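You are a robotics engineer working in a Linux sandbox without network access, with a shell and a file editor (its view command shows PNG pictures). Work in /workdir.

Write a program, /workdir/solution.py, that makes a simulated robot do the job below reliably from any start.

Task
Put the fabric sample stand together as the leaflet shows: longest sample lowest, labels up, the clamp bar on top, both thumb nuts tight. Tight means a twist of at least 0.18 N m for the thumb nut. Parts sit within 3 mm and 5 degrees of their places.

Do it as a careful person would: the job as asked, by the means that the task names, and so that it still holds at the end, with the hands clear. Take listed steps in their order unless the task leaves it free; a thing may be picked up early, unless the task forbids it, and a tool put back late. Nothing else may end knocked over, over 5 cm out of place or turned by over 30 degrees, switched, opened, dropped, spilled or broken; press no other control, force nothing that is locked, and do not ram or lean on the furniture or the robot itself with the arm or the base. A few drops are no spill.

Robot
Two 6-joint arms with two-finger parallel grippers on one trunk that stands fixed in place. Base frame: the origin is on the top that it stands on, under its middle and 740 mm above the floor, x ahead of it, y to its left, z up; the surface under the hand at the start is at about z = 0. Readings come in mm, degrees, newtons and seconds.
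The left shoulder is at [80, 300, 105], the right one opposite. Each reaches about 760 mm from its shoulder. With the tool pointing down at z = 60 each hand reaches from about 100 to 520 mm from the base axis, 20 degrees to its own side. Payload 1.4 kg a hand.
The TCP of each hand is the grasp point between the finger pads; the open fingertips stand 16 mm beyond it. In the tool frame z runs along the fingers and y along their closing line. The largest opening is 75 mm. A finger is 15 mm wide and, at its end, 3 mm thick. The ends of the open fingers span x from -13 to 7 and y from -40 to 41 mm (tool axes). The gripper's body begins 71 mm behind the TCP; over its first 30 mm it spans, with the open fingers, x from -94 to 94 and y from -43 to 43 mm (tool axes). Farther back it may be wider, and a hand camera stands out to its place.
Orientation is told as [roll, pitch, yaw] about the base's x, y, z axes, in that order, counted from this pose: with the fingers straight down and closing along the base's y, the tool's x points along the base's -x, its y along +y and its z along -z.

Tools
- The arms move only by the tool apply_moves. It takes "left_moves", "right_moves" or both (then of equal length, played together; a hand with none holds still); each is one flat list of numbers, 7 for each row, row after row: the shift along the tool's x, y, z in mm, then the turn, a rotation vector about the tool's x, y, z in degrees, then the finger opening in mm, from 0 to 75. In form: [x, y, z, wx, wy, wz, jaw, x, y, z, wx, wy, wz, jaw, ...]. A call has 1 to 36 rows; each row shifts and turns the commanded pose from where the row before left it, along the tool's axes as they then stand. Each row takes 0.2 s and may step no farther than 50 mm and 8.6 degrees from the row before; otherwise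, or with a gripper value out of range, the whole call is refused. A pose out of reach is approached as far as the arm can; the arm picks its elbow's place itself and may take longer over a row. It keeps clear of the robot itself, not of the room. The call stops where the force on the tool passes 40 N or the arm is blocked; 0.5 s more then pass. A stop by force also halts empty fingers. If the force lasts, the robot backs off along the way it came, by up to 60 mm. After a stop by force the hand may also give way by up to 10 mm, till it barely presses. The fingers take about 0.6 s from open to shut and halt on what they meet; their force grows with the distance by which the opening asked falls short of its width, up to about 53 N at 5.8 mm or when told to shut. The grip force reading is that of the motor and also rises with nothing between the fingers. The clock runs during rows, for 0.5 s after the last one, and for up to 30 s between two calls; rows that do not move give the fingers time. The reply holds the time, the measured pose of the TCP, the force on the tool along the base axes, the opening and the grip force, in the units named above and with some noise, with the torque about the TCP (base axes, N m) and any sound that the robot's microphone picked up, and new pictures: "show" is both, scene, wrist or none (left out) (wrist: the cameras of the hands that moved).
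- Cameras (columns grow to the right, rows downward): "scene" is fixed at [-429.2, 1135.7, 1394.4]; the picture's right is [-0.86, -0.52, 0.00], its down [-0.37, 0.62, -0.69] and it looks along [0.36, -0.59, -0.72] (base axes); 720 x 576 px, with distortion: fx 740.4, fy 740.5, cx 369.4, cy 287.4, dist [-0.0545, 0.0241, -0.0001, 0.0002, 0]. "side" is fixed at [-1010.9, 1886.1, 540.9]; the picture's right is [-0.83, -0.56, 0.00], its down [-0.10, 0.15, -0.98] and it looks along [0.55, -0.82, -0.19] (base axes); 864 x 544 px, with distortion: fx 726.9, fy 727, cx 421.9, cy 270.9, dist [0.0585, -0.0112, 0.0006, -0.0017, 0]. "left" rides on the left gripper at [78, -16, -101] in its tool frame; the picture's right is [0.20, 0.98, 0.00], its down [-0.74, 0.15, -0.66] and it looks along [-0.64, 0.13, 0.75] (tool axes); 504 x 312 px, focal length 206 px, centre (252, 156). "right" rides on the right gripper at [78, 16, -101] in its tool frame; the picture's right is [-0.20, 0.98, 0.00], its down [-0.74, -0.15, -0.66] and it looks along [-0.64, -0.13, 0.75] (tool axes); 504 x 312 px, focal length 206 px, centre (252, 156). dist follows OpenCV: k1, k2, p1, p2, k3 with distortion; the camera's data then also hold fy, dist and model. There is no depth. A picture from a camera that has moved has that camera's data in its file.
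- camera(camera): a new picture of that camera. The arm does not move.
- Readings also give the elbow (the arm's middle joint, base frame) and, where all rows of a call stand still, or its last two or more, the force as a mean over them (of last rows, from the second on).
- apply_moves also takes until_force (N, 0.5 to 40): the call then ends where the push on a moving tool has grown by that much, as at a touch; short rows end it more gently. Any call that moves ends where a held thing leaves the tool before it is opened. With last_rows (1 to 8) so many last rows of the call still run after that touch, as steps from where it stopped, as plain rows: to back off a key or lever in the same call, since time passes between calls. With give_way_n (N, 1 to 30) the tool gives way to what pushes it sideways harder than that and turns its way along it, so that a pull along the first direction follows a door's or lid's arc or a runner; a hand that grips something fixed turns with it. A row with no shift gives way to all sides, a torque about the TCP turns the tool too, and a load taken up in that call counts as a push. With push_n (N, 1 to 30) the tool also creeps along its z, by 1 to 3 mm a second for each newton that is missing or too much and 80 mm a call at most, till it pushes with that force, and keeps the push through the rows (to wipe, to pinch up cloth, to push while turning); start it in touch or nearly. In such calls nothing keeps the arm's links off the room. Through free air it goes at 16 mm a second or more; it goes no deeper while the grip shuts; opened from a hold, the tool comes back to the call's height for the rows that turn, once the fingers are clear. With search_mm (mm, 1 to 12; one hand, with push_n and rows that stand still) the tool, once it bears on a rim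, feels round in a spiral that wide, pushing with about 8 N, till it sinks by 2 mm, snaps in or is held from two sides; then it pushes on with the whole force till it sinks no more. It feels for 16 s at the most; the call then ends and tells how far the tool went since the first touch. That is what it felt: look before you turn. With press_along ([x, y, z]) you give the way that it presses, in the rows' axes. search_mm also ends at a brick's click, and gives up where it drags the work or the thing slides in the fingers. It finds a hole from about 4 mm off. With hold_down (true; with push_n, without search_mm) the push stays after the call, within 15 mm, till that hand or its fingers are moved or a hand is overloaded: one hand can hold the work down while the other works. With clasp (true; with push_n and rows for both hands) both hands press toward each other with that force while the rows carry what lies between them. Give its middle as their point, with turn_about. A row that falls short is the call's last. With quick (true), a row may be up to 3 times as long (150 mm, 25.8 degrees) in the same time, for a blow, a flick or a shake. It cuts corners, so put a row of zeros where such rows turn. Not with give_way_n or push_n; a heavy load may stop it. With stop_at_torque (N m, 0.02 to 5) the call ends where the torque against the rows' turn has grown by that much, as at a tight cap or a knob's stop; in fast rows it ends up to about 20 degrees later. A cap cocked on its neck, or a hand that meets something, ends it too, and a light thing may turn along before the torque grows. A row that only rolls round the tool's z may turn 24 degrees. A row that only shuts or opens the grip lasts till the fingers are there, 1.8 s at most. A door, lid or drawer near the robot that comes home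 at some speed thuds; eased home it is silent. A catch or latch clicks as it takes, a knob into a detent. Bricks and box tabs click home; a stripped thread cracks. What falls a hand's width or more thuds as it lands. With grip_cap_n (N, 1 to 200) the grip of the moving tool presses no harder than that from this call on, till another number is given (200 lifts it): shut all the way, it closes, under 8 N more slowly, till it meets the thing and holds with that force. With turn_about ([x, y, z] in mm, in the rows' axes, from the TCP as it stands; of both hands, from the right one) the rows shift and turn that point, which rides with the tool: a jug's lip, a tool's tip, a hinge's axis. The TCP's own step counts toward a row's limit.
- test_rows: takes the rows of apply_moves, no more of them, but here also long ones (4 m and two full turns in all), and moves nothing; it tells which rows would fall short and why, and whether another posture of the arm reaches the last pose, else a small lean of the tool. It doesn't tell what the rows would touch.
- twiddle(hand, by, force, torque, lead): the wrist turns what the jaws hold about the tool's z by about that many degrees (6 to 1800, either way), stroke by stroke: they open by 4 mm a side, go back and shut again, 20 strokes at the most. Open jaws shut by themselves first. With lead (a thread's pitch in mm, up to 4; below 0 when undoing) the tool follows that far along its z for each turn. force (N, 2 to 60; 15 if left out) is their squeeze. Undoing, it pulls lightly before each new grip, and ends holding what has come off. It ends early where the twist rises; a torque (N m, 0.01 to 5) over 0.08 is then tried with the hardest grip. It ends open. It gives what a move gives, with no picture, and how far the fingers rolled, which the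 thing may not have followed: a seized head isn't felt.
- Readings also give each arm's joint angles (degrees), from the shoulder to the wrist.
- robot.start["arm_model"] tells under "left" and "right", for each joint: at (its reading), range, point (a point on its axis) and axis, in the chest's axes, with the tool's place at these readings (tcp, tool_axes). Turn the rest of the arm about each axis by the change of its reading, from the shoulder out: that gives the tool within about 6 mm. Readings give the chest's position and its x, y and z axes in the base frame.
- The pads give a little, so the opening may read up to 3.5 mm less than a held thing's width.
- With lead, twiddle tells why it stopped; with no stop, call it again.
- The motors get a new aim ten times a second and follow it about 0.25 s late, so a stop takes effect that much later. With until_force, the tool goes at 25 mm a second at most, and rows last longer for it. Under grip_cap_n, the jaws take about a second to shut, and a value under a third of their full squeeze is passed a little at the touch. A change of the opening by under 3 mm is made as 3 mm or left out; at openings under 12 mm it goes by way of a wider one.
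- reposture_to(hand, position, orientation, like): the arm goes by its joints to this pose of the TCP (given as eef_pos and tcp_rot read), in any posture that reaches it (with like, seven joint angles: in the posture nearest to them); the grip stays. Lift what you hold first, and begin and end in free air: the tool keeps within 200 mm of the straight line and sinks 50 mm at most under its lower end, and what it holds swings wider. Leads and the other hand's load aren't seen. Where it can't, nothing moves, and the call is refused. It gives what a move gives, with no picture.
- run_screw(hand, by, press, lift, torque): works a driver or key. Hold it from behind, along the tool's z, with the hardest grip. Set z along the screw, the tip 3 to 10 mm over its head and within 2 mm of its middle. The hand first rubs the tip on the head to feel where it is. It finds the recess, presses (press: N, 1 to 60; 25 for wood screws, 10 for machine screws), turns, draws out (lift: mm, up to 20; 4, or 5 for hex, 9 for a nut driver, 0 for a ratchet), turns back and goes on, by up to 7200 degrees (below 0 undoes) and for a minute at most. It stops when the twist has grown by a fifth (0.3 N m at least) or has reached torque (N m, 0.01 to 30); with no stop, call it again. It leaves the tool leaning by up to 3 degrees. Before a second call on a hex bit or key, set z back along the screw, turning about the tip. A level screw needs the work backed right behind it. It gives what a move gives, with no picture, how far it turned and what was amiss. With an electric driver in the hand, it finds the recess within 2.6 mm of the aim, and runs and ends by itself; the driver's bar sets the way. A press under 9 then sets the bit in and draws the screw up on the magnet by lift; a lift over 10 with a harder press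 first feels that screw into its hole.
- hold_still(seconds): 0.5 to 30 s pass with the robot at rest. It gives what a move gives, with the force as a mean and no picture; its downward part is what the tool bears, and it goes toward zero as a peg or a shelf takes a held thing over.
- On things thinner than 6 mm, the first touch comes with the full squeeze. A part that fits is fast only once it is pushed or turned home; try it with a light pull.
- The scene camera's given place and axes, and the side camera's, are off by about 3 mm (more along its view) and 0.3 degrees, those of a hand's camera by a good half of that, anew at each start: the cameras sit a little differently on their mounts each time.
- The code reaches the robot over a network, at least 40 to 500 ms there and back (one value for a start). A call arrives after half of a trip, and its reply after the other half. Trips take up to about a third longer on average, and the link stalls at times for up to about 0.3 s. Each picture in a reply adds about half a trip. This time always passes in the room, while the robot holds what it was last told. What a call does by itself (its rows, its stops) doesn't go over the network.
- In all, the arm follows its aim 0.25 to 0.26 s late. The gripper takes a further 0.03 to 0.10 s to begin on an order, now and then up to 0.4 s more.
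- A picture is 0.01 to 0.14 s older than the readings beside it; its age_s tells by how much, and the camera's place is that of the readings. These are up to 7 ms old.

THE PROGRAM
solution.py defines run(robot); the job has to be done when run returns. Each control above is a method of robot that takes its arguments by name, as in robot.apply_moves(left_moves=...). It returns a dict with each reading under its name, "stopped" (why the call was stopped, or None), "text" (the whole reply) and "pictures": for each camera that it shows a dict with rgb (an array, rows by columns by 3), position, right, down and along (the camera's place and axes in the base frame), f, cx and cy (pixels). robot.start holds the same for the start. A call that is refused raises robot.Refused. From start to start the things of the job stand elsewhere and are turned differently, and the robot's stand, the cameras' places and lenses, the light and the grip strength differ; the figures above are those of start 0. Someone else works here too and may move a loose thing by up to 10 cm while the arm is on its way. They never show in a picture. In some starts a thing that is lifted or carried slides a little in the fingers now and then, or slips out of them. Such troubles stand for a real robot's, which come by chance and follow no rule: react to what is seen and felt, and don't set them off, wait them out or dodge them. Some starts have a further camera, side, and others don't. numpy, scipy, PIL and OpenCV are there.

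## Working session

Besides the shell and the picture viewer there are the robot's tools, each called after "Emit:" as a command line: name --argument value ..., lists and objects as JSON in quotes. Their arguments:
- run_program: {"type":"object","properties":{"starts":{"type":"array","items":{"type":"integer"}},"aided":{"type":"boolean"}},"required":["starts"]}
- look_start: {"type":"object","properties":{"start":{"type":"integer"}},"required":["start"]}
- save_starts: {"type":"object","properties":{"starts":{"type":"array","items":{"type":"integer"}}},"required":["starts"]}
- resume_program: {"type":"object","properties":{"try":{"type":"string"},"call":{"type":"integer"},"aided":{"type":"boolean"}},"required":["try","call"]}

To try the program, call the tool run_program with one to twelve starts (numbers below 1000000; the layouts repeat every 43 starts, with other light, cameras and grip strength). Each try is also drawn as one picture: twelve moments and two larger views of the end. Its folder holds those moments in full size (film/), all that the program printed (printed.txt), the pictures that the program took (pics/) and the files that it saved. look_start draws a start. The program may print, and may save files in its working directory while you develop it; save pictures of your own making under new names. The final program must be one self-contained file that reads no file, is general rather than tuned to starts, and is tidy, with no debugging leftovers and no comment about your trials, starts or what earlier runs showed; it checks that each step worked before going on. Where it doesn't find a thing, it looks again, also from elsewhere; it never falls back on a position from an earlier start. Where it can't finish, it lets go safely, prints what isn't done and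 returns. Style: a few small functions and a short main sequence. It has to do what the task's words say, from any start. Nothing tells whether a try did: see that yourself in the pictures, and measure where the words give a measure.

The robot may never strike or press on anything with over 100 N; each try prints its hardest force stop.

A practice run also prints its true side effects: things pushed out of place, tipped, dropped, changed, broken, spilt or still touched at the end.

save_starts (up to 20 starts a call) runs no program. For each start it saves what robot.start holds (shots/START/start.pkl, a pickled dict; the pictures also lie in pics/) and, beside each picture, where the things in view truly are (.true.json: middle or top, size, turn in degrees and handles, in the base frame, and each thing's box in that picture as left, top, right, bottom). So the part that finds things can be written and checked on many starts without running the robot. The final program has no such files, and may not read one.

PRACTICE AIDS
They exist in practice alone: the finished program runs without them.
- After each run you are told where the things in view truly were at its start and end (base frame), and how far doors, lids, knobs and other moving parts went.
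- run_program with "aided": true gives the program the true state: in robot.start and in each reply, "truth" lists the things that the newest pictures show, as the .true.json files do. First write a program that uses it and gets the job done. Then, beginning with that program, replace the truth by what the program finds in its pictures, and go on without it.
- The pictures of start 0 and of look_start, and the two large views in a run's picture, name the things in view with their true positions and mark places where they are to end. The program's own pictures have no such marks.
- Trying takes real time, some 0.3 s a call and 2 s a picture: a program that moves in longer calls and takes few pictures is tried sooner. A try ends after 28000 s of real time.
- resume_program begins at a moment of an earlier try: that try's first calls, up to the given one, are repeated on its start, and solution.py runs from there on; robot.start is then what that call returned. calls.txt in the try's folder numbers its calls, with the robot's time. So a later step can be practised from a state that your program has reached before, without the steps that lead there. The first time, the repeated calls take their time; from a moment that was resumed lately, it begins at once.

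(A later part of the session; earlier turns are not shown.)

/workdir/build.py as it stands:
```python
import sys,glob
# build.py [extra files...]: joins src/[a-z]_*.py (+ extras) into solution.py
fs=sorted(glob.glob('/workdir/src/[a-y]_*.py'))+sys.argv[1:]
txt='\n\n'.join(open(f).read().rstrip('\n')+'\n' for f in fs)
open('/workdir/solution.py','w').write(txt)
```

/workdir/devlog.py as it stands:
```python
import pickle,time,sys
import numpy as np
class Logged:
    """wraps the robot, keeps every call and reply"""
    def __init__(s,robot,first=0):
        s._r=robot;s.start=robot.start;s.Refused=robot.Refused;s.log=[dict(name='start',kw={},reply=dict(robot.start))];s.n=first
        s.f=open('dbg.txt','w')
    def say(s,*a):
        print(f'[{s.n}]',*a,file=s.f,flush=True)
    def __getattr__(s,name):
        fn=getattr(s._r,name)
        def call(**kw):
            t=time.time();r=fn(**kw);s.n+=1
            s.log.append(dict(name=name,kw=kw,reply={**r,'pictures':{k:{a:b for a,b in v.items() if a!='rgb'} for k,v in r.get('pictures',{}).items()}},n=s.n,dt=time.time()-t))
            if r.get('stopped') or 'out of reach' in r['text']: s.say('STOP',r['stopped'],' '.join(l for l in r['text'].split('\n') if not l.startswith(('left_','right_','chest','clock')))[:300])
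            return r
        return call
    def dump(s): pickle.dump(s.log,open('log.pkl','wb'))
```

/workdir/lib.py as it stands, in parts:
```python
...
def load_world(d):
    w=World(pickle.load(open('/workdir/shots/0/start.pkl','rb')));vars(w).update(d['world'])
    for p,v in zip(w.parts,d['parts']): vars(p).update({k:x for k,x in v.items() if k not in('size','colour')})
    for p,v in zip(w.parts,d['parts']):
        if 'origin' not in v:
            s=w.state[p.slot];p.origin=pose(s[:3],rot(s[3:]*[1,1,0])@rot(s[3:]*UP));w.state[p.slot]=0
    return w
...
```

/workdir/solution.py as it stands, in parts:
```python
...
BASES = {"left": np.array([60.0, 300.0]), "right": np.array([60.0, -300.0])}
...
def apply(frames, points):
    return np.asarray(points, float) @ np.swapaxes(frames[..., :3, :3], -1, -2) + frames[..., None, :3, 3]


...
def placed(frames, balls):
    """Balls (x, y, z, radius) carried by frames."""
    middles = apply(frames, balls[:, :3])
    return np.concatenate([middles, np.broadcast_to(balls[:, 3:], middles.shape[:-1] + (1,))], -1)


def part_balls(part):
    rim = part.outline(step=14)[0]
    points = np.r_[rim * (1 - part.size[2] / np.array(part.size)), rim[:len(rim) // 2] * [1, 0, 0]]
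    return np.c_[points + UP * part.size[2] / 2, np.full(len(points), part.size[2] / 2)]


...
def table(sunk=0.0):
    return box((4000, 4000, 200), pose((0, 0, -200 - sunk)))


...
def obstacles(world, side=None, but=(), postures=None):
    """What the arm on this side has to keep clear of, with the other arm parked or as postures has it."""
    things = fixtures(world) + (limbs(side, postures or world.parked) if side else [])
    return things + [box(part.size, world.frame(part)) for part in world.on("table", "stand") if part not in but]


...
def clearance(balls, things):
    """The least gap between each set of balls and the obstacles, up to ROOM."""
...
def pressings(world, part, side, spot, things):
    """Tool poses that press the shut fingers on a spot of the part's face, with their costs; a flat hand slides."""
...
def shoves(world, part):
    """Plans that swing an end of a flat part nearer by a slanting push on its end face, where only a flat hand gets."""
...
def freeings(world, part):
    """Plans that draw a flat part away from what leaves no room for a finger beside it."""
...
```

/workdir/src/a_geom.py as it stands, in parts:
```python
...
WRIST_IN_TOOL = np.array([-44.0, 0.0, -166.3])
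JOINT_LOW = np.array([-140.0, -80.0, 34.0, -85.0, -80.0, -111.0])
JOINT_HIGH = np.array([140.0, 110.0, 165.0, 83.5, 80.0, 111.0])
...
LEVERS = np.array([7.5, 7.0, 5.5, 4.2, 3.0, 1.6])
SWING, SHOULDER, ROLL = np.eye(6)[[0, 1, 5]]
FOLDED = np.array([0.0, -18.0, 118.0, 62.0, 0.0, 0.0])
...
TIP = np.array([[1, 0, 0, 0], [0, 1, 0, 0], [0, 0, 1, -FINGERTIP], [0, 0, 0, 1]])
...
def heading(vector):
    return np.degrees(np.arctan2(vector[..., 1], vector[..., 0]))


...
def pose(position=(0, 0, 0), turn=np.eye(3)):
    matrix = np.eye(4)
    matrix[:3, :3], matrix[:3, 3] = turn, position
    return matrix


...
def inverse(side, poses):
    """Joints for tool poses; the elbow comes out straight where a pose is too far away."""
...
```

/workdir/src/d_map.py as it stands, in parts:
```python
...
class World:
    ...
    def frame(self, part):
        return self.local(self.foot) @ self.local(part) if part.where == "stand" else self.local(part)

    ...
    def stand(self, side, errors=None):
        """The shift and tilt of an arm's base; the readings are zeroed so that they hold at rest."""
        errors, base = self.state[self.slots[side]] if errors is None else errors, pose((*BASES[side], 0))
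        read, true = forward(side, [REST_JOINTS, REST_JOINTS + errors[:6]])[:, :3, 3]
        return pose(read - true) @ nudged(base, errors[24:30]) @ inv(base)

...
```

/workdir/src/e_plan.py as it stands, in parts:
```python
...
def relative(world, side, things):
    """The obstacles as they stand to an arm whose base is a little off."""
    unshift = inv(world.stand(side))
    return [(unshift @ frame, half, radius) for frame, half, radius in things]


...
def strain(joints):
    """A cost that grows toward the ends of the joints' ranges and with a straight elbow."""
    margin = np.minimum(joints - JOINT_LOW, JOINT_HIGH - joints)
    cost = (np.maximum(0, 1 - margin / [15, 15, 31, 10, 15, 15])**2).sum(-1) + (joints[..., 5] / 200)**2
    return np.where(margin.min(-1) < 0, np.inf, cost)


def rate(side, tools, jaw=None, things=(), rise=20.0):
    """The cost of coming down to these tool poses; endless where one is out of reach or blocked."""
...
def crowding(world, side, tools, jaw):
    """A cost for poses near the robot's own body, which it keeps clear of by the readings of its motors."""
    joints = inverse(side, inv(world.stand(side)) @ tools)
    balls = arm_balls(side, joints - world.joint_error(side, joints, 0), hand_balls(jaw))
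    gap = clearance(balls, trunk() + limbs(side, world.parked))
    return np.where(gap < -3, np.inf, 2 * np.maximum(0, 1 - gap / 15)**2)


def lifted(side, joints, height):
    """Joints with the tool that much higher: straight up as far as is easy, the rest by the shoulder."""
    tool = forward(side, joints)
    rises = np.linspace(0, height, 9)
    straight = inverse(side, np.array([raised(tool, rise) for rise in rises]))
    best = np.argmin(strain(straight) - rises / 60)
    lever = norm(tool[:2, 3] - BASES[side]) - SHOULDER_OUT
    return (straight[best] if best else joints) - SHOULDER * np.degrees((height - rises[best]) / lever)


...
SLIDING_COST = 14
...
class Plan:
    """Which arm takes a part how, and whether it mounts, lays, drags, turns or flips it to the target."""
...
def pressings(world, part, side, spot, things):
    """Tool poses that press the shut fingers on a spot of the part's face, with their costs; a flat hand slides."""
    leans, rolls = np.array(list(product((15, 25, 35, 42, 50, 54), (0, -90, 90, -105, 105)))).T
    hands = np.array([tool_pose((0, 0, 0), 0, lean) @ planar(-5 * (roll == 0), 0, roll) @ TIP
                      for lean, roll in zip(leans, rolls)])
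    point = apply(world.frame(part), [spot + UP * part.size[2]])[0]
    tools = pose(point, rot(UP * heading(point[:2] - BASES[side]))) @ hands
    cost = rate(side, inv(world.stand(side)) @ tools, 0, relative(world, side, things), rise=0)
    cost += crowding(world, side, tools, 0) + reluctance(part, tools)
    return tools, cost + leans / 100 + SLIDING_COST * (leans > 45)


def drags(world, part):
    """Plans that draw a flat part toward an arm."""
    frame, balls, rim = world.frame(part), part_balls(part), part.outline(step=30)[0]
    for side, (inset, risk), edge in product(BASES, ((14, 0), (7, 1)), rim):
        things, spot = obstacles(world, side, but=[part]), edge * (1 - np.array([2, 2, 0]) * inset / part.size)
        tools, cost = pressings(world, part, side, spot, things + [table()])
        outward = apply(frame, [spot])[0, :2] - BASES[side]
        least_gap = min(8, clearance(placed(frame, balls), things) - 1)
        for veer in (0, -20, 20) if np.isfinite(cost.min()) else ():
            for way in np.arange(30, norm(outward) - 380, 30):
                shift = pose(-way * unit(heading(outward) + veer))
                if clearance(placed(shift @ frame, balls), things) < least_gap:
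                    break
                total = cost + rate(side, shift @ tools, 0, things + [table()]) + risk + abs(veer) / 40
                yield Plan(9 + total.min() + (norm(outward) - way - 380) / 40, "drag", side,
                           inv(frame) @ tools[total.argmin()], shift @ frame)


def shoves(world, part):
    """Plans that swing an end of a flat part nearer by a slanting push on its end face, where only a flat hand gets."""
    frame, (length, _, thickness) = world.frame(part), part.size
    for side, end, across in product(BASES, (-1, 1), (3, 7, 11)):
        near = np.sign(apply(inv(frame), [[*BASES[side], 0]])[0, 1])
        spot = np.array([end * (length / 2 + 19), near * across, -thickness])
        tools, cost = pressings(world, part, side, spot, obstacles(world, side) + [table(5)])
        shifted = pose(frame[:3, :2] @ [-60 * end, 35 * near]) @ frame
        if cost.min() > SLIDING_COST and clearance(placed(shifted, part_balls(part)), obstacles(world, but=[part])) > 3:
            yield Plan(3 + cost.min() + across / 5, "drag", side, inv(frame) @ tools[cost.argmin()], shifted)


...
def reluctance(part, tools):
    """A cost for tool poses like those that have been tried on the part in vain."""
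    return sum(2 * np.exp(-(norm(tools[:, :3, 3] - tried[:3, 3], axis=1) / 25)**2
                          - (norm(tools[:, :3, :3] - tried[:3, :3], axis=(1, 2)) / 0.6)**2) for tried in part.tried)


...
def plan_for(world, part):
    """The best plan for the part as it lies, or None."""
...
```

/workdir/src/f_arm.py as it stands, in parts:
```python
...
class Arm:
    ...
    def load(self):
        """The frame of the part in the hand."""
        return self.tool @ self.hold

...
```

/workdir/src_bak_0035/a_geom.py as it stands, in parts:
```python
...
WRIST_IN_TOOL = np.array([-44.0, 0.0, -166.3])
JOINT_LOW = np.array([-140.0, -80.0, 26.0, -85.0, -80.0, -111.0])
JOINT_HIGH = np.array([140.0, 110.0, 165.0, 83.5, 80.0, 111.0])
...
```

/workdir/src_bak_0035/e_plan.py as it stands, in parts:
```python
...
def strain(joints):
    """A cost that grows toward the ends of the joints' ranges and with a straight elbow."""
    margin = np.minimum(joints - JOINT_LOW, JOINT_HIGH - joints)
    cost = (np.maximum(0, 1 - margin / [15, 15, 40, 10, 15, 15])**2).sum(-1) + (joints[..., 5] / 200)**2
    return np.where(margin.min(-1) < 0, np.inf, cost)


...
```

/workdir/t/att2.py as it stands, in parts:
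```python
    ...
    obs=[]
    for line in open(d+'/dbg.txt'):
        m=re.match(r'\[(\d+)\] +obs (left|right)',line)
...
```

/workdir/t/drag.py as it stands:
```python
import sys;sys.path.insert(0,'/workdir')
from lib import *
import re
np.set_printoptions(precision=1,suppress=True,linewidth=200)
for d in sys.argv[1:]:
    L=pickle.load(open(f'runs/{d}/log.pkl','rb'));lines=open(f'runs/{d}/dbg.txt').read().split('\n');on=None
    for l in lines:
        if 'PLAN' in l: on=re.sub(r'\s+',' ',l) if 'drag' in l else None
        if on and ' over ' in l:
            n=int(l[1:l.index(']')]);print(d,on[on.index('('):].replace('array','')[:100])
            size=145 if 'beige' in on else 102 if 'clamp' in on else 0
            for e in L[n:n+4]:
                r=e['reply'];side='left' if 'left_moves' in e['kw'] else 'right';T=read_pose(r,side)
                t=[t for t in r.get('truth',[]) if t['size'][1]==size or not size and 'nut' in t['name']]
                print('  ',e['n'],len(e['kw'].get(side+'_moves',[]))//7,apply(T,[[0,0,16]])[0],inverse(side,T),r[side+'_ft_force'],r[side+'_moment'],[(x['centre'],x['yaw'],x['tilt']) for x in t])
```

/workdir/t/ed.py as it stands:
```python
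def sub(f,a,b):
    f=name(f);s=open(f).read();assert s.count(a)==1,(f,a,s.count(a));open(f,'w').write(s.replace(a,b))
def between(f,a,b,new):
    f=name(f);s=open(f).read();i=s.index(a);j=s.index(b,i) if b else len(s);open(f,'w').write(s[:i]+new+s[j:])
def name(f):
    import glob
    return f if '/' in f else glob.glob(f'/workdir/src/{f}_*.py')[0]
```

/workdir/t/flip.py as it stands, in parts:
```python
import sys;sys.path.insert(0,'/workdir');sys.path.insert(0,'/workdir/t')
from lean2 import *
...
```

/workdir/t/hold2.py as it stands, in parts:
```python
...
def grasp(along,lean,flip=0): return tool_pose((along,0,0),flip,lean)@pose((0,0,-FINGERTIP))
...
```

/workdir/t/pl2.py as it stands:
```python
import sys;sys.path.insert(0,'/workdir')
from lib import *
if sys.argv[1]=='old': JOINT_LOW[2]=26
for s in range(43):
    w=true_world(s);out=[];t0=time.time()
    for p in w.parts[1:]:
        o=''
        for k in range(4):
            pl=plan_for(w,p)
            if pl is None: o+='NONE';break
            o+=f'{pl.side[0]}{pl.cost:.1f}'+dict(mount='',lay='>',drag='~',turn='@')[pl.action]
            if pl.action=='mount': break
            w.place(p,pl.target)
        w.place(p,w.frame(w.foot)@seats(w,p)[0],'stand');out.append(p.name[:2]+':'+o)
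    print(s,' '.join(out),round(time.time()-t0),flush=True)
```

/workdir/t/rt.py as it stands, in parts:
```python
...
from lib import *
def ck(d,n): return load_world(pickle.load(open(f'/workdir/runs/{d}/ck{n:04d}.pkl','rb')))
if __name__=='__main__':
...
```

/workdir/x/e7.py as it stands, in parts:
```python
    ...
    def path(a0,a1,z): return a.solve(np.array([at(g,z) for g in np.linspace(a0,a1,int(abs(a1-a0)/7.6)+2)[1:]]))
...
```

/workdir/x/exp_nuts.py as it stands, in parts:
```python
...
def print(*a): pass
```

```bash
cd /workdir; for s in 593 507 292; do echo == $s; python3 t/drag.py 047_start$s | awk '/^047/{print substr($0,14,100)} /^   /{n++; if(n%4==2||n%4==0)print substr($0,1,175)}' | head -24; done; cat /tmp/pl_new.txt | grep -E "~|NONE"
```

```text
== 593
('drag', 'right', 21.2, ([91.5, -3. , -0. , 0.2]), 54, ([ 771.4, -154.2, -0. , -90.7]))
   30 17 [ 801.3 -308.4   18.6] [ 3.3 73.4 36.6 12.1 -2.3 90.2] [-2.5, -0.5, 6.3] [0.04, 0.03, 0.03] [([805.0, -216.0, 4.0], 179.0, 0)]
   32 8 [ 767.6 -261.2   46.1] [ 9.2 61.3 54.1  7.1 -9.8 86.3] [-0.3, 0.1, -2.5] [-0.01, -0.05, 0.03] [([784.0, -173.0, 4.0], 175.0, 0)]
('drag', 'right', 21.5, ([ 61.9, -18. , 8. , -174.4]), 42, ([ 749.4, -175.7, -0. , -90.3]))
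   42 15 [ 750.7 -235.2   15.4] [  1.4  67.1  38.5  30.2   1.2 -87.8] [-3.8, 0.5, 6.6] [-0.02, 0.07, 0.0] [([784.0, -173.0, 4.0], 175.0, 0)]
   44 8 [ 731.6 -238.7   46.8] [  1.3  56.3  53.1  24.7   0.6 -87.5] [-0.1, -0.8, -1.8] [0.03, -0.01, 0.03] [([784.0, -173.0, 4.0], 175.0, 0)]
('drag', 'right', 21.6, ([ 55.3, -11. , 8. , 21.5]), 42, ([ 731.3, -198.7, 0. , -94.3]))
   63 14 [ 773.9 -220.5   24.5] [ 10.7  71.2  33.1  27.8  -3.6 102.3] [0.9, -1.1, 6.2] [0.03, 0.03, 0.03] [([796.0, -170.0, 4.0], 177.0, 0)]
   65 8 [ 718.7 -240.8   48.2] [  9.   49.6  68.   15.6  -0.6 104.6] [-0.7, 1.0, -0.7] [-0.01, -0.01, -0.02] [([796.0, -170.0, 4.0], 177.0, 0)]
('drag', 'right', 33.4, ([ 33.2, -11. , 8. , -169.8]), 54, ([ 720. , -208.3, -0. , -92.3]))
   81 18 [ 781.4 -201.6   23.7] [  3.5  67.9  45.8   8.5   3.4 -86.3] [-3.4, -0.7, 5.0] [0.03, 0.0, -0.01] [([796.0, -170.0, 4.0], 177.0, 0)]
   83 8 [ 705.6 -233.2   45.3] [ -0.   45.7  83.7  -7.6   7.4 -83.9] [-0.4, -0.5, -1.7] [0.01, -0.01, -0.02] [([791.0, -172.0, 4.0], 175.0, 0)]
('drag', 'right', 22.6, ([ 61.9, -18. , 8. , -179.8]), 42, ([ 710.2, -211.5, 0. , -96. ]))
   92 14 [ 761.4 -231.3   16.8] [  0.8  70.4  33.7  31.3   5.  -98.3] [-3.0, -0.3, 7.3] [-0.04, 0.09, -0.07] [([791.0, -172.0, 4.0], 175.0, 0)]
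   94 8 [ 692.1 -262.8   49.1] [ -3.3  45.   76.2  12.3   9.5 -95.4] [0.5, 0.0, -1.6] [-0.04, -0.04, 0.0] [([791.0, -172.0, 4.0], 175.0, 0)]
('drag', 'right', 24.6, ([ 61.9, -18. , 8. , 22. ]), 42, ([ 709.9, -211.4, -0. , -95.4]))
   110 15 [ 775.3 -228.3   21.9] [  9.7  70.4  35.6  26.   -2.1 104. ] [0.6, -0.3, 6.3] [-0.03, -0.04, 0.01] [([800.0, -169.0, 4.0], 179.0, 0)]
   112 8 [ 689.5 -258.5   45.5] [  7.1  42.1  82.3   8.8   1.7 107.2] [-0.2, 0.3, -0.7] [0.03, -0.05, -0.01] [([800.0, -169.0, 4.0], 179.0, 0)]
('drag', 'right', 35.6, ([58.5, -0. , 8. , 3.2]), 54, ([ 739.4, -194.2, 0. , -87.5]))
   123 16 [ 796.3 -225.4   25.5] [10.  72.1 38.3 10.7 -3.4 88.3] [-4.6, -1.2, 5.0] [-0.03, 0.02, 0.0] [([800.0, -169.0, 4.0], 179.0, 0)]
   125 9 [ 742.2 -247.7   55.5] [ 8.6 51.3 71.9 -2.6 -1.9 88.2] [-0.6, 0.5, -0.7] [-0.03, -0.02, 0.01] [([773.0, -187.0, 4.0], 168.0, 0)]
('drag', 'right', 20.0, ([ 61.9, -18. , 8. , -163.7]), 42, ([ 691.3, -225. , 0. , -101.6]))
   134 15 [ 740.7 -242.4   21.9] [  0.   60.6  51.6  21.    4.3 -84.2] [-1.0, -0.4, 6.1] [-0.04, 0.01, 0.02] [([778.0, -185.0, 4.0], 170.0, 0)]
   136 8 [ 660.9 -273.4   45.9] [ -4.2  39.4  84.3  10.5   8.9 -80.9] [-0.5, 0.4, -1.1] [0.03, -0.03, -0.03] [([738.0, -180.0, 4.0], 5.0, 180)]
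== 507
('drag', 'right', 21.1, ([91.5, -3. , 0. , 0.2]), 54, ([ 770.3, -150.7, -0. , -90.4]))
   25 17 [ 801.6 -301.    21.7] [ 3.8 72.1 39.5  8.8 -2.1 88. ] [-0.2, 1.2, 6.0] [0.01, 0.02, 0.02] [([811.0, -215.0, 4.0], -179.0, 0)]
   27 9 [ 766.8 -255.9   46.4] [  9.7  61.   55.2   5.3 -10.2  84. ] [0.1, 0.4, -0.7] [-0.04, -0.02, 0.01] [([787.0, -177.0, 4.0], 177.0, 0)]
('drag', 'right', 20.7, ([ 55.3, -11. , 8. , 177.5]), 42, ([ 704.6, -214.8, -0. , -93.2]))
   66 12 [ 767.4 -228.6   19.1] [  1.2  72.6  29.4  32.8   4.1 -99.9] [-1.4, -1.0, 5.8] [-0.07, 0.08, -0.1] [([789.0, -176.0, 4.0], 178.0, 0)]
   68 8 [ 697.9 -263.    67.8] [ -2.8  44.1  74.4  13.8   7.7 -96.6] [0.0, 0.3, -2.0] [0.03, -0.02, -0.07] [([789.0, -176.0, 4.0], 179.0, 0)]
== 292
('drag', 'right', 21.3, ([91.5, -3. , -0. , 0.4]), 54, ([ 774.1, -156.5, -0. , -91.1]))
   25 18 [ 802.1 -302.9   18. ] [ 3.7 73.5 36.8 11.2 -2.  88.3] [-2.1, -0.2, 5.3] [0.08, 0.06, 0.02] [([809.0, -215.0, 4.0], -180.0, 0)]
   27 9 [ 770.8 -258.6   44.9] [  9.4  62.3  52.9   6.4 -10.   84.4] [-0.8, 0.1, -0.4] [0.02, -0.03, -0.01] [([788.0, -174.0, 4.0], 177.0, 0)]
('drag', 'right', 22.0, ([ 61.9, -18. , 8. , 176.4]), 42, ([ 733.7, -201.4, 0. , -92.6]))
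   38 14 [ 766.8 -233.6   17.6] [   0.8   72.3   30.2   32.6    4.1 -100.1] [-2.8, -1.0, 5.7] [-0.02, 0.03, -0.05] [([789.0, -173.0, 4.0], 178.0, 0)]
   40 8 [ 724.6 -260.    55.7] [ -2.   51.7  62.9  18.2   6.3 -97.9] [-1.2, 0.9, -2.1] [0.02, -0.05, -0.02] [([789.0, -173.0, 4.0], 178.0, 0)]
('drag', 'right', 33.9, ([ 33.2, -11. , 8. , -169.8]), 54, ([ 738.5, -201.6, 0. , -92.8]))
   71 17 [ 777.7 -204.7   23.8] [  2.6  66.6  49.4   5.    6.2 -84.3] [-2.5, -0.6, 4.5] [0.04, 0.0, 0.03] [([789.0, -173.0, 4.0], 178.0, 0)]
   73 8 [ 723.3 -228.2   45.3] [ -0.1  50.2  75.1  -3.1   9.6 -82.7] [-0.1, 0.8, -1.7] [0.01, 0.0, -0.04] [([767.0, -182.0, 4.0], 174.0, 0)]
('drag', 'right', 21.2, ([ -12.4, -18. , 8. , -176.4]), 42, ([ 692.4, -228.3, 0. , -94.1]))
   84 16 [ 754.2 -165.2   24. ] [   6.7   66.7   41.1   25.2    2.9 -100.8] [-0.2, -0.8, 5.4] [0.0, -0.01, 0.04] [([778.0, -179.0, 4.0], 173.0, 0)]
   86 8 [ 675.3 -201.3   51.4] [  3.   42.   80.8  10.9   7.2 -97.5] [0.0, 0.2, -1.4] [0.03, 0.0, -0.04] [([731.0, -177.0, 6.0], 1.0, 179)]
('drag', 'right', 13.6, ([ 0. , -12. , 8. , 179.1]), 42, ([ 752.2, -217.1, 0. , -89.9]))
   107 15 [ 717.1 -175.9   23.7] [   6.1   54.4   64.1   15.5    3.1 -100.7] [-2.1, -1.6, 6.5] [-0.02, 0.01, -0.05] [([735.0, -176.0, 6.0], 1.0, 179)]
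   109 10 [ 736.9 -200.3   60.5] [  2.4  59.5  46.6  28.2   8.9 -97.6] [-2.2, -0.7, -0.5] [-0.01, -0.01, -0.02] [([754.0, -193.0, 4.0], 3.0, 180)]
('drag', 'right', 18.4, ([ 55.3, -11. , 8. , -178.5]), 42, ([ 695.4, -225.9, 0. , -87.9]))
   115 15 [ 749.  -247.9   22.1] [ -0.7  63.7  45.7  23.6   5.2 -83.6] [-1.1, -0.8, 7.2] [0.0, 0.0, 0.03] [([761.0, -192.0, 4.0], 4.0, 180)]
   117 9 [ 692.8 -271.7   52.1] [ -3.9  45.8  72.4  14.9   8.9 -81.2] [0.1, -0.2, -1.6] [0.0, -0.06, -0.05] [([713.0, -213.0, 4.0], 1.0, 180)]
('drag', 'right', 10.8, ([ -0. , -12. , 8. , -178.6]), 42, ([ 714.5, -261.3, 0. , -84.1]))
   123 15 [ 694.9 -211.7   21.3] [  4.2  48.1  74.5  11.5  -0.7 -90. ] [-2.5, -1.5, 6.7] [-0.02, 0.04, -0.03] [([717.0, -213.0, 4.0], 1.0, 180)]
   125 9 [ 696.6 -242.4   49.8] [ -0.2  47.   69.7  17.8   5.1 -86.2] [-0.7, 0.4, -1.5] [0.02, -0.05, -0.02] [([722.0, -238.0, 4.0], 1.0, 180)]
('drag', 'right', 17.2, ([ 11. , -7.3, 11.3, -89.3]), 42, ([ 684.9, -259.3, 0. , -87. ]))
   131 13 [ 719.9 -250.7   24. ] [ 4.3 62.4 40.3 30.8  0.2  1. ] [-2.0, 0.7, 8.0] [-0.02, 0.05, -0.01] [([730.0, -236.0, 4.0], 5.0, 180)]
   133 9 [ 690.6 -260.7   58.4] [ 2.8 48.8 58.9 24.2  2.9  0.6] [-0.8, 0.2, -1.6] [0.02, -0.05, -0.07] [([706.0, -245.0, 4.0], 2.0, 180)]
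18 na:r1.2 te:r0.4 gr:l2.9>r0.2 ye:r0.3 re:r0.2 be:r11.5~r3.3>r0.4 gr:r2.5 cl:r0.5 fi:r0.9 se:r0.1 36
22 na:r0.5 te:l3.4>r0.4 gr:l2.9>r0.3 ye:r3.2>r0.4 re:r0.6 be:r10.1~r1.1 gr:r0.2 cl:r3.1 fi:r0.1 se:r0.5 36
34 na:r0.7 te:l3.2>r0.4 gr:l4.7>r0.6 ye:r0.2 re:r0.3 be:r28.5~r0.5 gr:r3.2>r0.5 cl:r9.9~r0.6 fi:r0.7 se:r0.1 70
40 na:r4.4>r0.8 te:r0.3 gr:r3.5 ye:r0.5 re:r0.2 be:r12.4~r3.3>r0.5 gr:r0.3 cl:r2.5 fi:l0.7 se:r0.6 27
```

```bash
cd /workdir; export OMP_NUM_THREADS=1 OPENBLAS_NUM_THREADS=1; pkill -f pl2.py
cat > /tmp/e.py <<'E'
import sys;sys.path.insert(0,'/workdir/t')
from ed import *
sub('a','[-140.0, -80.0, 34.0,','[-140.0, -80.0, 26.0,')
sub('a','''SWING, SHOULDER, ROLL = np.eye(6)[[0, 1, 5]]''','''SWING, SHOULDER, ELBOW, ROLL = np.eye(6)[[0, 1, 2, 5]]''')
sub('e','[15, 15, 31, 10, 15, 15]','[15, 15, 40, 10, 15, 15]')
sub('e','''    best = np.argmin(strain(straight) - rises / 60)
''','''    best = np.argmin(np.where(straight @ ELBOW < 35, np.inf, strain(straight) - rises / 60))
''')
sub('e','''    cost = rate(side, inv(world.stand(side)) @ tools, 0, relative(world, side, things), rise=0)
    cost += crowding(world, side, tools, 0) + reluctance(part, tools)
    return tools, cost + leans / 100 + SLIDING_COST * (leans > 45)
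''','''    own, flat = inv(world.stand(side)) @ tools, leans > 45
    cost = rate(side, own, 0, relative(world, side, things), rise=0) + crowding(world, side, tools, 0)
    cost[inverse(side, own) @ ELBOW < np.where(flat, 39, 44)] = np.inf
    return tools, cost + reluctance(part, tools) + leans / 100 + SLIDING_COST * flat
''')
sub('e','((14, 0), (7, 1))','((14, 0), (10, 3))')
sub('e','''            yield Plan(3 + cost.min() + across / 5,''','''            yield Plan(cost.min() + across / 5 + (5 if part.tried else 15),''')
E
python3 /tmp/e.py
cat > t/dr5.py <<'E'
import sys;sys.path.insert(0,'/workdir')
from lib import *
import re
def xyz(F): return np.r_[F[:3,3],heading(F[:3,0])].round()
seen=set()
for d in sorted(glob.glob('runs/03[3-9]*')+glob.glob('runs/04[0-4]*'))[::-1]:
    s=int(d.split('start')[1])%43
    if s not in (18,22,34,40) or not os.path.exists(d+'/dbg.txt'): continue
    for l in open(d+'/dbg.txt'):
        if 'PLAN' in l and "'drag'" in l:
            n=int(l[1:l.index(']')]);name=l.split()[3]
            if sum(k[:2]==(s,name) for k in seen)>=2 or (s,name,d) in seen: continue
            f=f'{d}/ck{n:04d}.pkl'
            if not os.path.exists(f): continue
            seen.add((s,name,d))
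            try: w=load_world(pickle.load(open(f,'rb')))
            except Exception as e: print(e);continue
            p=[p for p in w.parts if p.name.startswith(name)][0]
            print(s,d,re.sub(r'\s+',' ',l).replace('array','')[15:150],w.stand('right')[:3,3].round())
            for t in ((),(pose(),)):
                p.tried=t;r=plan_for(w,p)
                print('    ',r and (r.action,round(float(r.cost),1),xyz(r.grasp@inv(TIP)),round(np.degrees(np.arccos(-r.grasp[2,2]))),xyz(r.target),inverse(r.side,inv(w.stand(r.side))@w.frame(p)@r.grasp).round()),flush=True)
E
timeout 280 python3 t/dr5.py
```

```text
34 runs/044_start593 6 beige sample [ 806.8 -216.4 -0. -89.7] ('drag', 'right', 22.5, ([ 61.9, -18. , 8. , -178.6]), 54, ([ 500.2, -338.4, -0. , -89.7]))  [19. -1. -5.]
     ('drag', 27.2, array([  55.,  -11.,    8., -178.]), 54, array([ 501., -341.,   -0.,  -90.]), array([ -2.,  68.,  46.,  13.,   3., -87.]))
     ('drag', 22.8, array([92., -3.,  0., -1.]), 54, array([ 771., -157.,   -0.,  -90.]), array([ 4., 72., 40., 15., -4., 87.]))
40 runs/044_start556 0 beige sample [ 779.2 -269.2 0. 126.6] ('drag', 'right', 12.1, ([ 58.5, 9.2, 8. , -30.5]), 42, ([ 480.9, -301. , 0. , 126.6]))  [ 3. -3.  0.]
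     ('drag', 13.2, array([ 58.,   9.,   8., 161.]), 42, array([ 481., -301.,    0.,  127.]), array([ 11.,  63.,  51.,  25.,  -3., 101.]))
     ('drag', 13.2, array([ 58.,   9.,   8., 161.]), 42, array([ 481., -301.,    0.,  127.]), array([ 11.,  63.,  51.,  25.,  -3., 101.]))
22 runs/043_start538 1 beige sample [ 521.6 -565.8 -0. -131.2] ('drag', 'right', 10.1, ([ 58.1, 13.8, 10.1, -85.1]), 25, ([ 400.7, -477. , -0. , -131.2]))  [10. -5. -3.]
     ('drag', 10.1, array([ 58.,  14.,  10., -85.]), 25, array([ 401., -477.,   -0., -131.]), array([-36.,  45.,  64.,  45.,  -0.,   0.]))
     ('drag', 10.1, array([ 58.,  14.,  10., -85.]), 25, array([ 401., -477.,   -0., -131.]), array([-36.,  45.,  64.,  45.,  -0.,   0.]))
22 runs/043_start538 91 grey sample [ 427.3 -129.1 16.3 0.4] ('drag', 'right', 8.6, ([ 4.4, 13.2, 10.1, -164.3]), 39, ([395.4, -97.2, 16.3, 0.4]))  [10. -5. -4.]
     ('drag', 8.6, array([   4.,   13.,   10., -164.]), 39, array([395., -97.,  16.,   0.]), array([28., 28., 90., 48., -0., -1.]))
     ('drag', 8.6, array([   4.,   13.,   10., -164.]), 39, array([395., -97.,  16.,   0.]), array([28., 28., 90., 48., -0., -1.]))
18 runs/043_start534 5 beige sample [ 770.5 -251.8 -0. -153.3] ('drag', 'right', 11.7, ([ 58.5, -9.2, 8. , -114.1]), 42, ([ 500.8, -264.2, -0. , -153.3]))  [ 8. -6. -6.]
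     ('drag', 11.7, array([  58.,   -9.,    8., -114.]), 35, array([ 501., -264.,   -0., -153.]), array([ -1.,  62.,  45.,  39.,   3., -87.]))
     ('drag', 11.7, array([  58.,   -9.,    8., -114.]), 35, array([ 501., -264.,   -0., -153.]), array([ -1.,  62.,  45.,  39.,   3., -87.]))
40 runs/043_start513 25 beige sample [ 780. -271. -0. 126.4] ('drag', 'right', 12.1, ([ 58.5, 9.2, 8. , -30.4]), 42, ([ 481.6, -302.1, -0. , 126.4]))  [ 3. -2. -4.]
     ('drag', 13.3, array([ 58.,   9.,   8., 161.]), 42, array([ 482., -302.,   -0.,  126.]), array([ 11.,  63.,  50.,  26.,  -3., 101.]))
     ('drag', 13.3, array([ 58.,   9.,   8., 161.]), 42, array([ 482., -302.,   -0.,  126.]), array([ 11.,  63.,  50.,  26.,  -3., 101.]))
22 runs/038_start495 9 beige sample [ 521.5 -565.6 -0. -131.5] ('drag', 'right', 10.1, ([ 58.1, 13.8, 10.1, -84.8]), 25, ([ 400.6, -476.8, -0. , -131.5]))  [11. -4. -2.]
     ('drag', 10.1, array([ 58.,  14.,  10., -85.]), 25, array([ 401., -477.,   -0., -132.]), array([-37.,  45.,  65.,  45.,  -0.,   0.]))
     ('drag', 10.1, array([ 58.,  14.,  10., -85.]), 25, array([ 401., -477.,   -0., -132.]), array([-37.,  45.,  65.,  45.,  -0.,   0.]))
18 runs/038_start491 1 beige sample [ 771.2 -250.7 0. -153.1] ('drag', 'right', 11.7, ([ 58.5, -9.2, 8. , -114.1]), 42, ([ 501.5, -263.5, 0. , -153.1]))  [ 8. -5. -1.]
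     ('drag', 11.7, array([  59.,   -9.,    8., -114.]), 35, array([ 502., -264.,    0., -153.]), array([ -1.,  63.,  45.,  38.,   3., -87.]))
     ('drag', 11.7, array([  59.,   -9.,    8., -114.]), 35, array([ 502., -264.,    0., -153.]), array([ -1.,  63.,  45.,  38.,   3., -87.]))
34 runs/035_start421 59 beige sample [ 804.9 -216.8 -0. -90.3] ('drag', 'right', 22.0, ([ 55.3, -11. , 8. , -177.5]), 54, ([ 499.3, -341.4, -0. , -90.3]))  [19. -0. -7.]
     ('drag', 27.1, array([  55.,  -11.,    8., -178.]), 54, array([ 499., -341.,   -0.,  -90.]), array([ -2.,  68.,  47.,  12.,   3., -87.]))
     ('drag', 22.7, array([92., -3.,  0., -0.]), 54, array([ 770., -157.,   -0.,  -90.]), array([ 4., 71., 41., 14., -4., 87.]))
34 runs/035_start421 78 clamp bar [ 660.9 -430.6 -0. 81.8] ('drag', 'right', 9.9, ([ 37. , -13. , 13.3, 89.4]), 42, ([ 423.8, -393.9, -0. , 81.8]))  [19. -1. -7.]
     ('drag', 9.8, array([ 37., -13.,  13.,  89.]), 42, array([ 424., -394.,   -0.,   82.]), array([-9., 50., 63., 26., -0.,  0.]))
     ('drag', 9.8, array([ 37., -13.,  13.,  89.]), 42, array([ 424., -394.,   -0.,   82.]), array([-9., 50., 63., 26., -0.,  0.]))
34 runs/034_start378 00 clamp bar [ 659.8 -431.7 -0. 81.8] ('drag', 'right', 9.9, ([ 37. , -13. , 13.3, 89.3]), 42, ([ 422.7, -394.5, -0. , 81.8]))  [16. -1. -6.]
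     ('drag', 9.8, array([ 37., -13.,  13.,  89.]), 42, array([ 423., -394.,   -0.,   82.]), array([-9., 51., 62., 26., -0.,  0.]))
     ('drag', 9.8, array([ 37., -13.,  13.,  89.]), 42, array([ 423., -394.,   -0.,   82.]), array([-9., 51., 62., 26., -0.,  0.]))
```

```bash
cd /workdir; export OMP_NUM_THREADS=1 OPENBLAS_NUM_THREADS=1
python3 t/drag.py 044_start556 043_start513 043_start534 | cut -c1-170 | head -16
cat > /tmp/e.py <<'E'
import sys;sys.path.insert(0,'/workdir/t')
from ed import *
sub('e','''    cost = rate(side, own, 0, relative(world, side, things), rise=0) + crowding(world, side, tools, 0)
    cost[inverse(side, own) @ ELBOW < np.where(flat, 39, 44)] = np.inf
    return tools, cost + reluctance(part, tools) + leans / 100 + SLIDING_COST * flat
''','''    cost = np.r_[rate(side, tools[~flat], 0, things, rise=0),
                 rate(side, own[flat], 0, relative(world, side, things), rise=0) + SLIDING_COST]
    cost[inverse(side, own) @ ELBOW < 38] = np.inf
    return tools, cost + crowding(world, side, tools, 0) + reluctance(part, tools) + leans / 100
''')
E
python3 /tmp/e.py; sed -i 's/for t in ((),(pose(),)):/for t in ((),):/; s/if s not in (18,22,34,40)/if s not in (18,40)/' t/dr5.py; timeout 280 python3 t/dr5.py
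```

```text
044_start556 ('drag', 'right', 12.1, ([ 58.5, 9.2, 8. , -30.5]), 42, ([ 480.9, -301. , 0. , 126.6]))
   182 6 [ 738.4 -226.2   27.8] [  1.9  64.2  40.2  32.8   2.1 -85.9] [1.1, 0.4, 1.3] [-0.03, 0.01, -0.07] [([781.0, -271.0, 4.0], 36.0, 0)]
   183 15 [ 739.4 -230.3    8.2] [  1.6  65.1  42.9  29.3   2.  -85.5] [-1.8, 0.0, 5.9] [0.01, -0.02, 0.0] [([784.0, -271.0, 4.0], 35.0, 0)]
   184 19 [ 609.7 -241.2    8.8] [  0.4  32.7 103.5  -0.7   3.7 -84.8] [3.3, 0.1, 3.0] [0.05, -0.07, -0.05] [([654.0, -282.0, 4.0], 36.0, 0)]
   185 18 [ 445.8 -258.2    8.2] [ -2.8   2.7 144.5 -10.3   5.5 -82.6] [2.5, 1.5, 1.7] [0.02, -0.05, -0.02] [([491.0, -299.0, 4.0], 36.0, 0)]
043_start513 ('drag', 'right', 12.1, ([ 58.5, 9.2, 8. , -30.4]), 42, ([ 481.6, -302.1, -0. , 126.4]))
   316 6 [ 736.9 -227.2   27.7] [  1.8  64.2  40.   33.4   2.4 -85.7] [-0.2, 0.4, 0.0] [-0.05, 0.03, -0.04] [([781.0, -271.0, 4.0], 36.0, 0)]
   317 15 [ 740.3 -226.7    8.4] [  1.9  65.4  42.5  29.1   2.3 -85.3] [-1.8, -0.5, 7.0] [-0.01, 0.02, 0.02] [([787.0, -271.0, 4.0], 36.0, 0)]
   318 36 [ 443.8 -258.5    8.3] [ -3.    2.3 144.7  -9.9   5.7 -82.3] [3.3, 0.8, 1.5] [0.01, -0.04, -0.01] [([490.0, -298.0, 4.0], 36.0, 0)]
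   319 7 [ 442.9 -258.1   45.1] [ -3.   -4.1 140.2   1.2   5.8 -82.1] [0.2, -0.5, -1.8] [0.0, -0.03, -0.04] [([488.0, -298.0, 4.0], 37.0, 0)]
043_start534 ('drag', 'right', 11.7, ([ 58.5, -9.2, 8. , -114.1]), 42, ([ 500.8, -264.2, -0. , -153.3]))
   207 6 [ 716.2 -266.8   35.9] [ -1.   52.6  61.4  21.7   0.2 -87.2] [0.5, 0.5, 0.7] [0.01, 0.01, -0.04] [([771.0, -252.0, 4.0], 117.0, 0)]
   208 15 [ 714.1 -265.5   11.6] [ -0.7  53.9  64.3  18.   -0.3 -86.9] [-2.9, -1.0, 6.1] [0.03, -0.02, 0.02] [([776.0, -252.0, 4.0], 117.0, 0)]
   209 34 [ 448.1 -282.    11.6] [ -5.    1.4 145.8 -11.9   2.6 -84.1] [3.0, 0.3, 2.5] [-0.01, -0.02, -0.01] [([510.0, -261.0, 4.0], 117.0, 0)]
   210 7 [ 445.5 -281.3   46.4] [ -5.1  -5.1 141.6  -0.6   2.9 -83.7] [0.0, -0.5, -1.4] [-0.01, -0.01, -0.05] [([508.0, -261.0, 4.0], 116.0, 0)]
40 runs/044_start556 0 beige sample [ 779.2 -269.2 0. 126.6] ('drag', 'right', 12.1, ([ 58.5, 9.2, 8. , -30.5]), 42, ([ 480.9, -301. , 0. , 126.6]))  [ 3. -3.  0.]
     ('drag', 12.1, array([ 58.,   9.,   8., -30.]), 42, array([ 481., -301.,    0.,  127.]), array([  2.,  66.,  43.,  30.,   3., -87.]))
18 runs/043_start534 5 beige sample [ 770.5 -251.8 -0. -153.3] ('drag', 'right', 11.7, ([ 58.5, -9.2, 8. , -114.1]), 42, ([ 500.8, -264.2, -0. , -153.3]))  [ 8. -6. -6.]
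     ('drag', 11.7, array([  59.,   -9.,    8., -114.]), 42, array([ 501., -264.,   -0., -153.]), array([ -2.,  55.,  63.,  21.,   3., -87.]))
40 runs/043_start513 25 beige sample [ 780. -271. -0. 126.4] ('drag', 'right', 12.1, ([ 58.5, 9.2, 8. , -30.4]), 42, ([ 481.6, -302.1, -0. , 126.4]))  [ 3. -2. -4.]
     ('drag', 12.1, array([ 58.,   9.,   8., -30.]), 42, array([ 482., -302.,   -0.,  126.]), array([  2.,  66.,  42.,  31.,   3., -87.]))
18 runs/038_start491 1 beige sample [ 771.2 -250.7 0. -153.1] ('drag', 'right', 11.7, ([ 58.5, -9.2, 8. , -114.1]), 42, ([ 501.5, -263.5, 0. , -153.1]))  [ 8. -5. -1.]
     ('drag', 11.7, array([  59.,   -9.,    8., -114.]), 42, array([ 502., -264.,    0., -153.]), array([ -1.,  56.,  63.,  20.,   3., -87.]))
```

```bash
cd /workdir; export OMP_NUM_THREADS=1 OPENBLAS_NUM_THREADS=1; python3 build.py; awk 'length>120{print FILENAME": "FNR}' solution.py; python3 -m pyflakes solution.py 2>&1 | head; python3 - <<'E'
import ast,re
s=open('/workdir/solution.py').read();t=ast.parse(s)
names=set()
for n in ast.walk(t):
    if isinstance(n,(ast.FunctionDef,ast.ClassDef)): names.add(n.name)
    if isinstance(n,ast.Name) and isinstance(n.ctx,ast.Store): names.add(n.id)
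    if isinstance(n,ast.arg): names.add(n.arg)
print([n for n in names if len(re.findall(r'\b'+n+r'\b',s))<2]);print(len(s.split('\n')))
print(re.findall(r'open\(|pickle|imwrite|truth|/workdir',s))
E
diff <(cat src_bak_2335/*.py) <(cat src/*.py) | grep -c '^[<>]'; sed -n '/^def pressings/,/^def freeings/p' solution.py; sed -n '/^def lifted/,/^def detours/p' solution.py; rm -rf src_bak_0112; cp -r src src_bak_0112
```

```text
solution.py: 1032
python3.13: No module named pyflakes
['run']
2063
[]
87
def pressings(world, part, side, spot, things):
    """Tool poses that press the shut fingers on a spot of the part's face, with their costs; a flat hand slides."""
    leans, rolls = np.array(list(product((15, 25, 35, 42, 50, 54), (0, -90, 90, -105, 105)))).T
    hands = np.array([tool_pose((0, 0, 0), 0, lean) @ planar(-5 * (roll == 0), 0, roll) @ TIP
                      for lean, roll in zip(leans, rolls)])
    point = apply(world.frame(part), [spot + UP * part.size[2]])[0]
    tools = pose(point, rot(UP * heading(point[:2] - BASES[side]))) @ hands
    own, flat = inv(world.stand(side)) @ tools, leans > 45
    cost = np.r_[rate(side, tools[~flat], 0, things, rise=0),
                 rate(side, own[flat], 0, relative(world, side, things), rise=0) + SLIDING_COST]
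    cost[inverse(side, own) @ ELBOW < 38] = np.inf
    return tools, cost + crowding(world, side, tools, 0) + reluctance(part, tools) + leans / 100


def drags(world, part):
    """Plans that draw a flat part toward an arm."""
    frame, balls, rim = world.frame(part), part_balls(part), part.outline(step=30)[0]
    for side, (inset, risk), edge in product(BASES, ((14, 0), (10, 3)), rim):
        things, spot = obstacles(world, side, but=[part]), edge * (1 - np.array([2, 2, 0]) * inset / part.size)
        tools, cost = pressings(world, part, side, spot, things + [table()])
        outward = apply(frame, [spot])[0, :2] - BASES[side]
        least_gap = min(8, clearance(placed(frame, balls), things) - 1)
        for veer in (0, -20, 20) if np.isfinite(cost.min()) else ():
            for way in np.arange(30, norm(outward) - 380, 30):
                shift = pose(-way * unit(heading(outward) + veer))
                if clearance(placed(shift @ frame, balls), things) < least_gap:
                    break
                total = cost + rate(side, shift @ tools, 0, things + [table()]) + risk + abs(veer) / 40
                yield Plan(9 + total.min() + (norm(outward) - way - 380) / 40, "drag", side,
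                           inv(frame) @ tools[total.argmin()], shift @ frame)


def shoves(world, part):
    """Plans that swing an end of a flat part nearer by a slanting push on its end face, where only a flat hand gets."""
    frame, (length, _, thickness) = world.frame(part), part.size
    for side, end, across in product(BASES, (-1, 1), (3, 7, 11)):
        near = np.sign(apply(inv(frame), [[*BASES[side], 0]])[0, 1])
        spot = np.array([end * (length / 2 + 19), near * across, -thickness])
        tools, cost = pressings(world, part, side, spot, obstacles(world, side) + [table(5)])
        shifted = pose(frame[:3, :2] @ [-60 * end, 35 * near]) @ frame
        if cost.min() > SLIDING_COST and clearance(placed(shifted, part_balls(part)), obstacles(world, but=[part])) > 3:
            yield Plan(cost.min() + across / 5 + (5 if part.tried else 15), "drag", side, inv(frame) @ tools[cost.argmin()], shifted)


def freeings(world, part):
def lifted(side, joints, height):
    """Joints with the tool that much higher: straight up as far as is easy, the rest by the shoulder."""
    tool = forward(side, joints)
    rises = np.linspace(0, height, 9)
    straight = inverse(side, np.array([raised(tool, rise) for rise in rises]))
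    best = np.argmin(np.where(straight @ ELBOW < 35, np.inf, strain(straight) - rises / 60))
    lever = norm(tool[:2, 3] - BASES[side]) - SHOULDER_OUT
    return (straight[best] if best else joints) - SHOULDER * np.degrees((height - rises[best]) / lever)


def detours(side, leave, arrive):
```

```bash
cd /workdir; export OMP_NUM_THREADS=1 OPENBLAS_NUM_THREADS=1
cat > /tmp/e.py <<'E'
import sys;sys.path.insert(0,'/workdir/t')
from ed import *
between('e','def shoves(world, part):','def freeings(','''def shoves(world, part):
    """Plans that swing a flat part's end nearer by a slanting push on its end face, if only a flat hand gets there."""
    frame, (length, _, thickness) = world.frame(part), part.size
    for side, end, across in product(BASES, (-1, 1), (3, 7, 11)):
        near = np.sign(apply(inv(frame), [[*BASES[side], 0]])[0, 1])
        spot = np.array([end * (length / 2 + 19), near * across, -thickness])
        tools, cost = pressings(world, part, side, spot, obstacles(world, side) + [table(5)])
        shifted = pose(frame[:3, :2] @ [-60 * end, 35 * near]) @ frame
        if cost.min() > SLIDING_COST and clearance(placed(shifted, part_balls(part)), obstacles(world, but=[part])) > 3:
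            yield Plan(cost.min() + across / 5 + (5 if part.tried else 15), "drag", side,
                       inv(frame) @ tools[cost.argmin()], shifted)


''')
E
python3 /tmp/e.py; python3 build.py; awk 'length>120{print FILENAME": "FNR}' solution.py; python3 -c "import solution"; rm -rf src_bak_0112; cp -r src src_bak_0112; cp solution.py solution_clean_0112.txt
```

```text
(no output)
```

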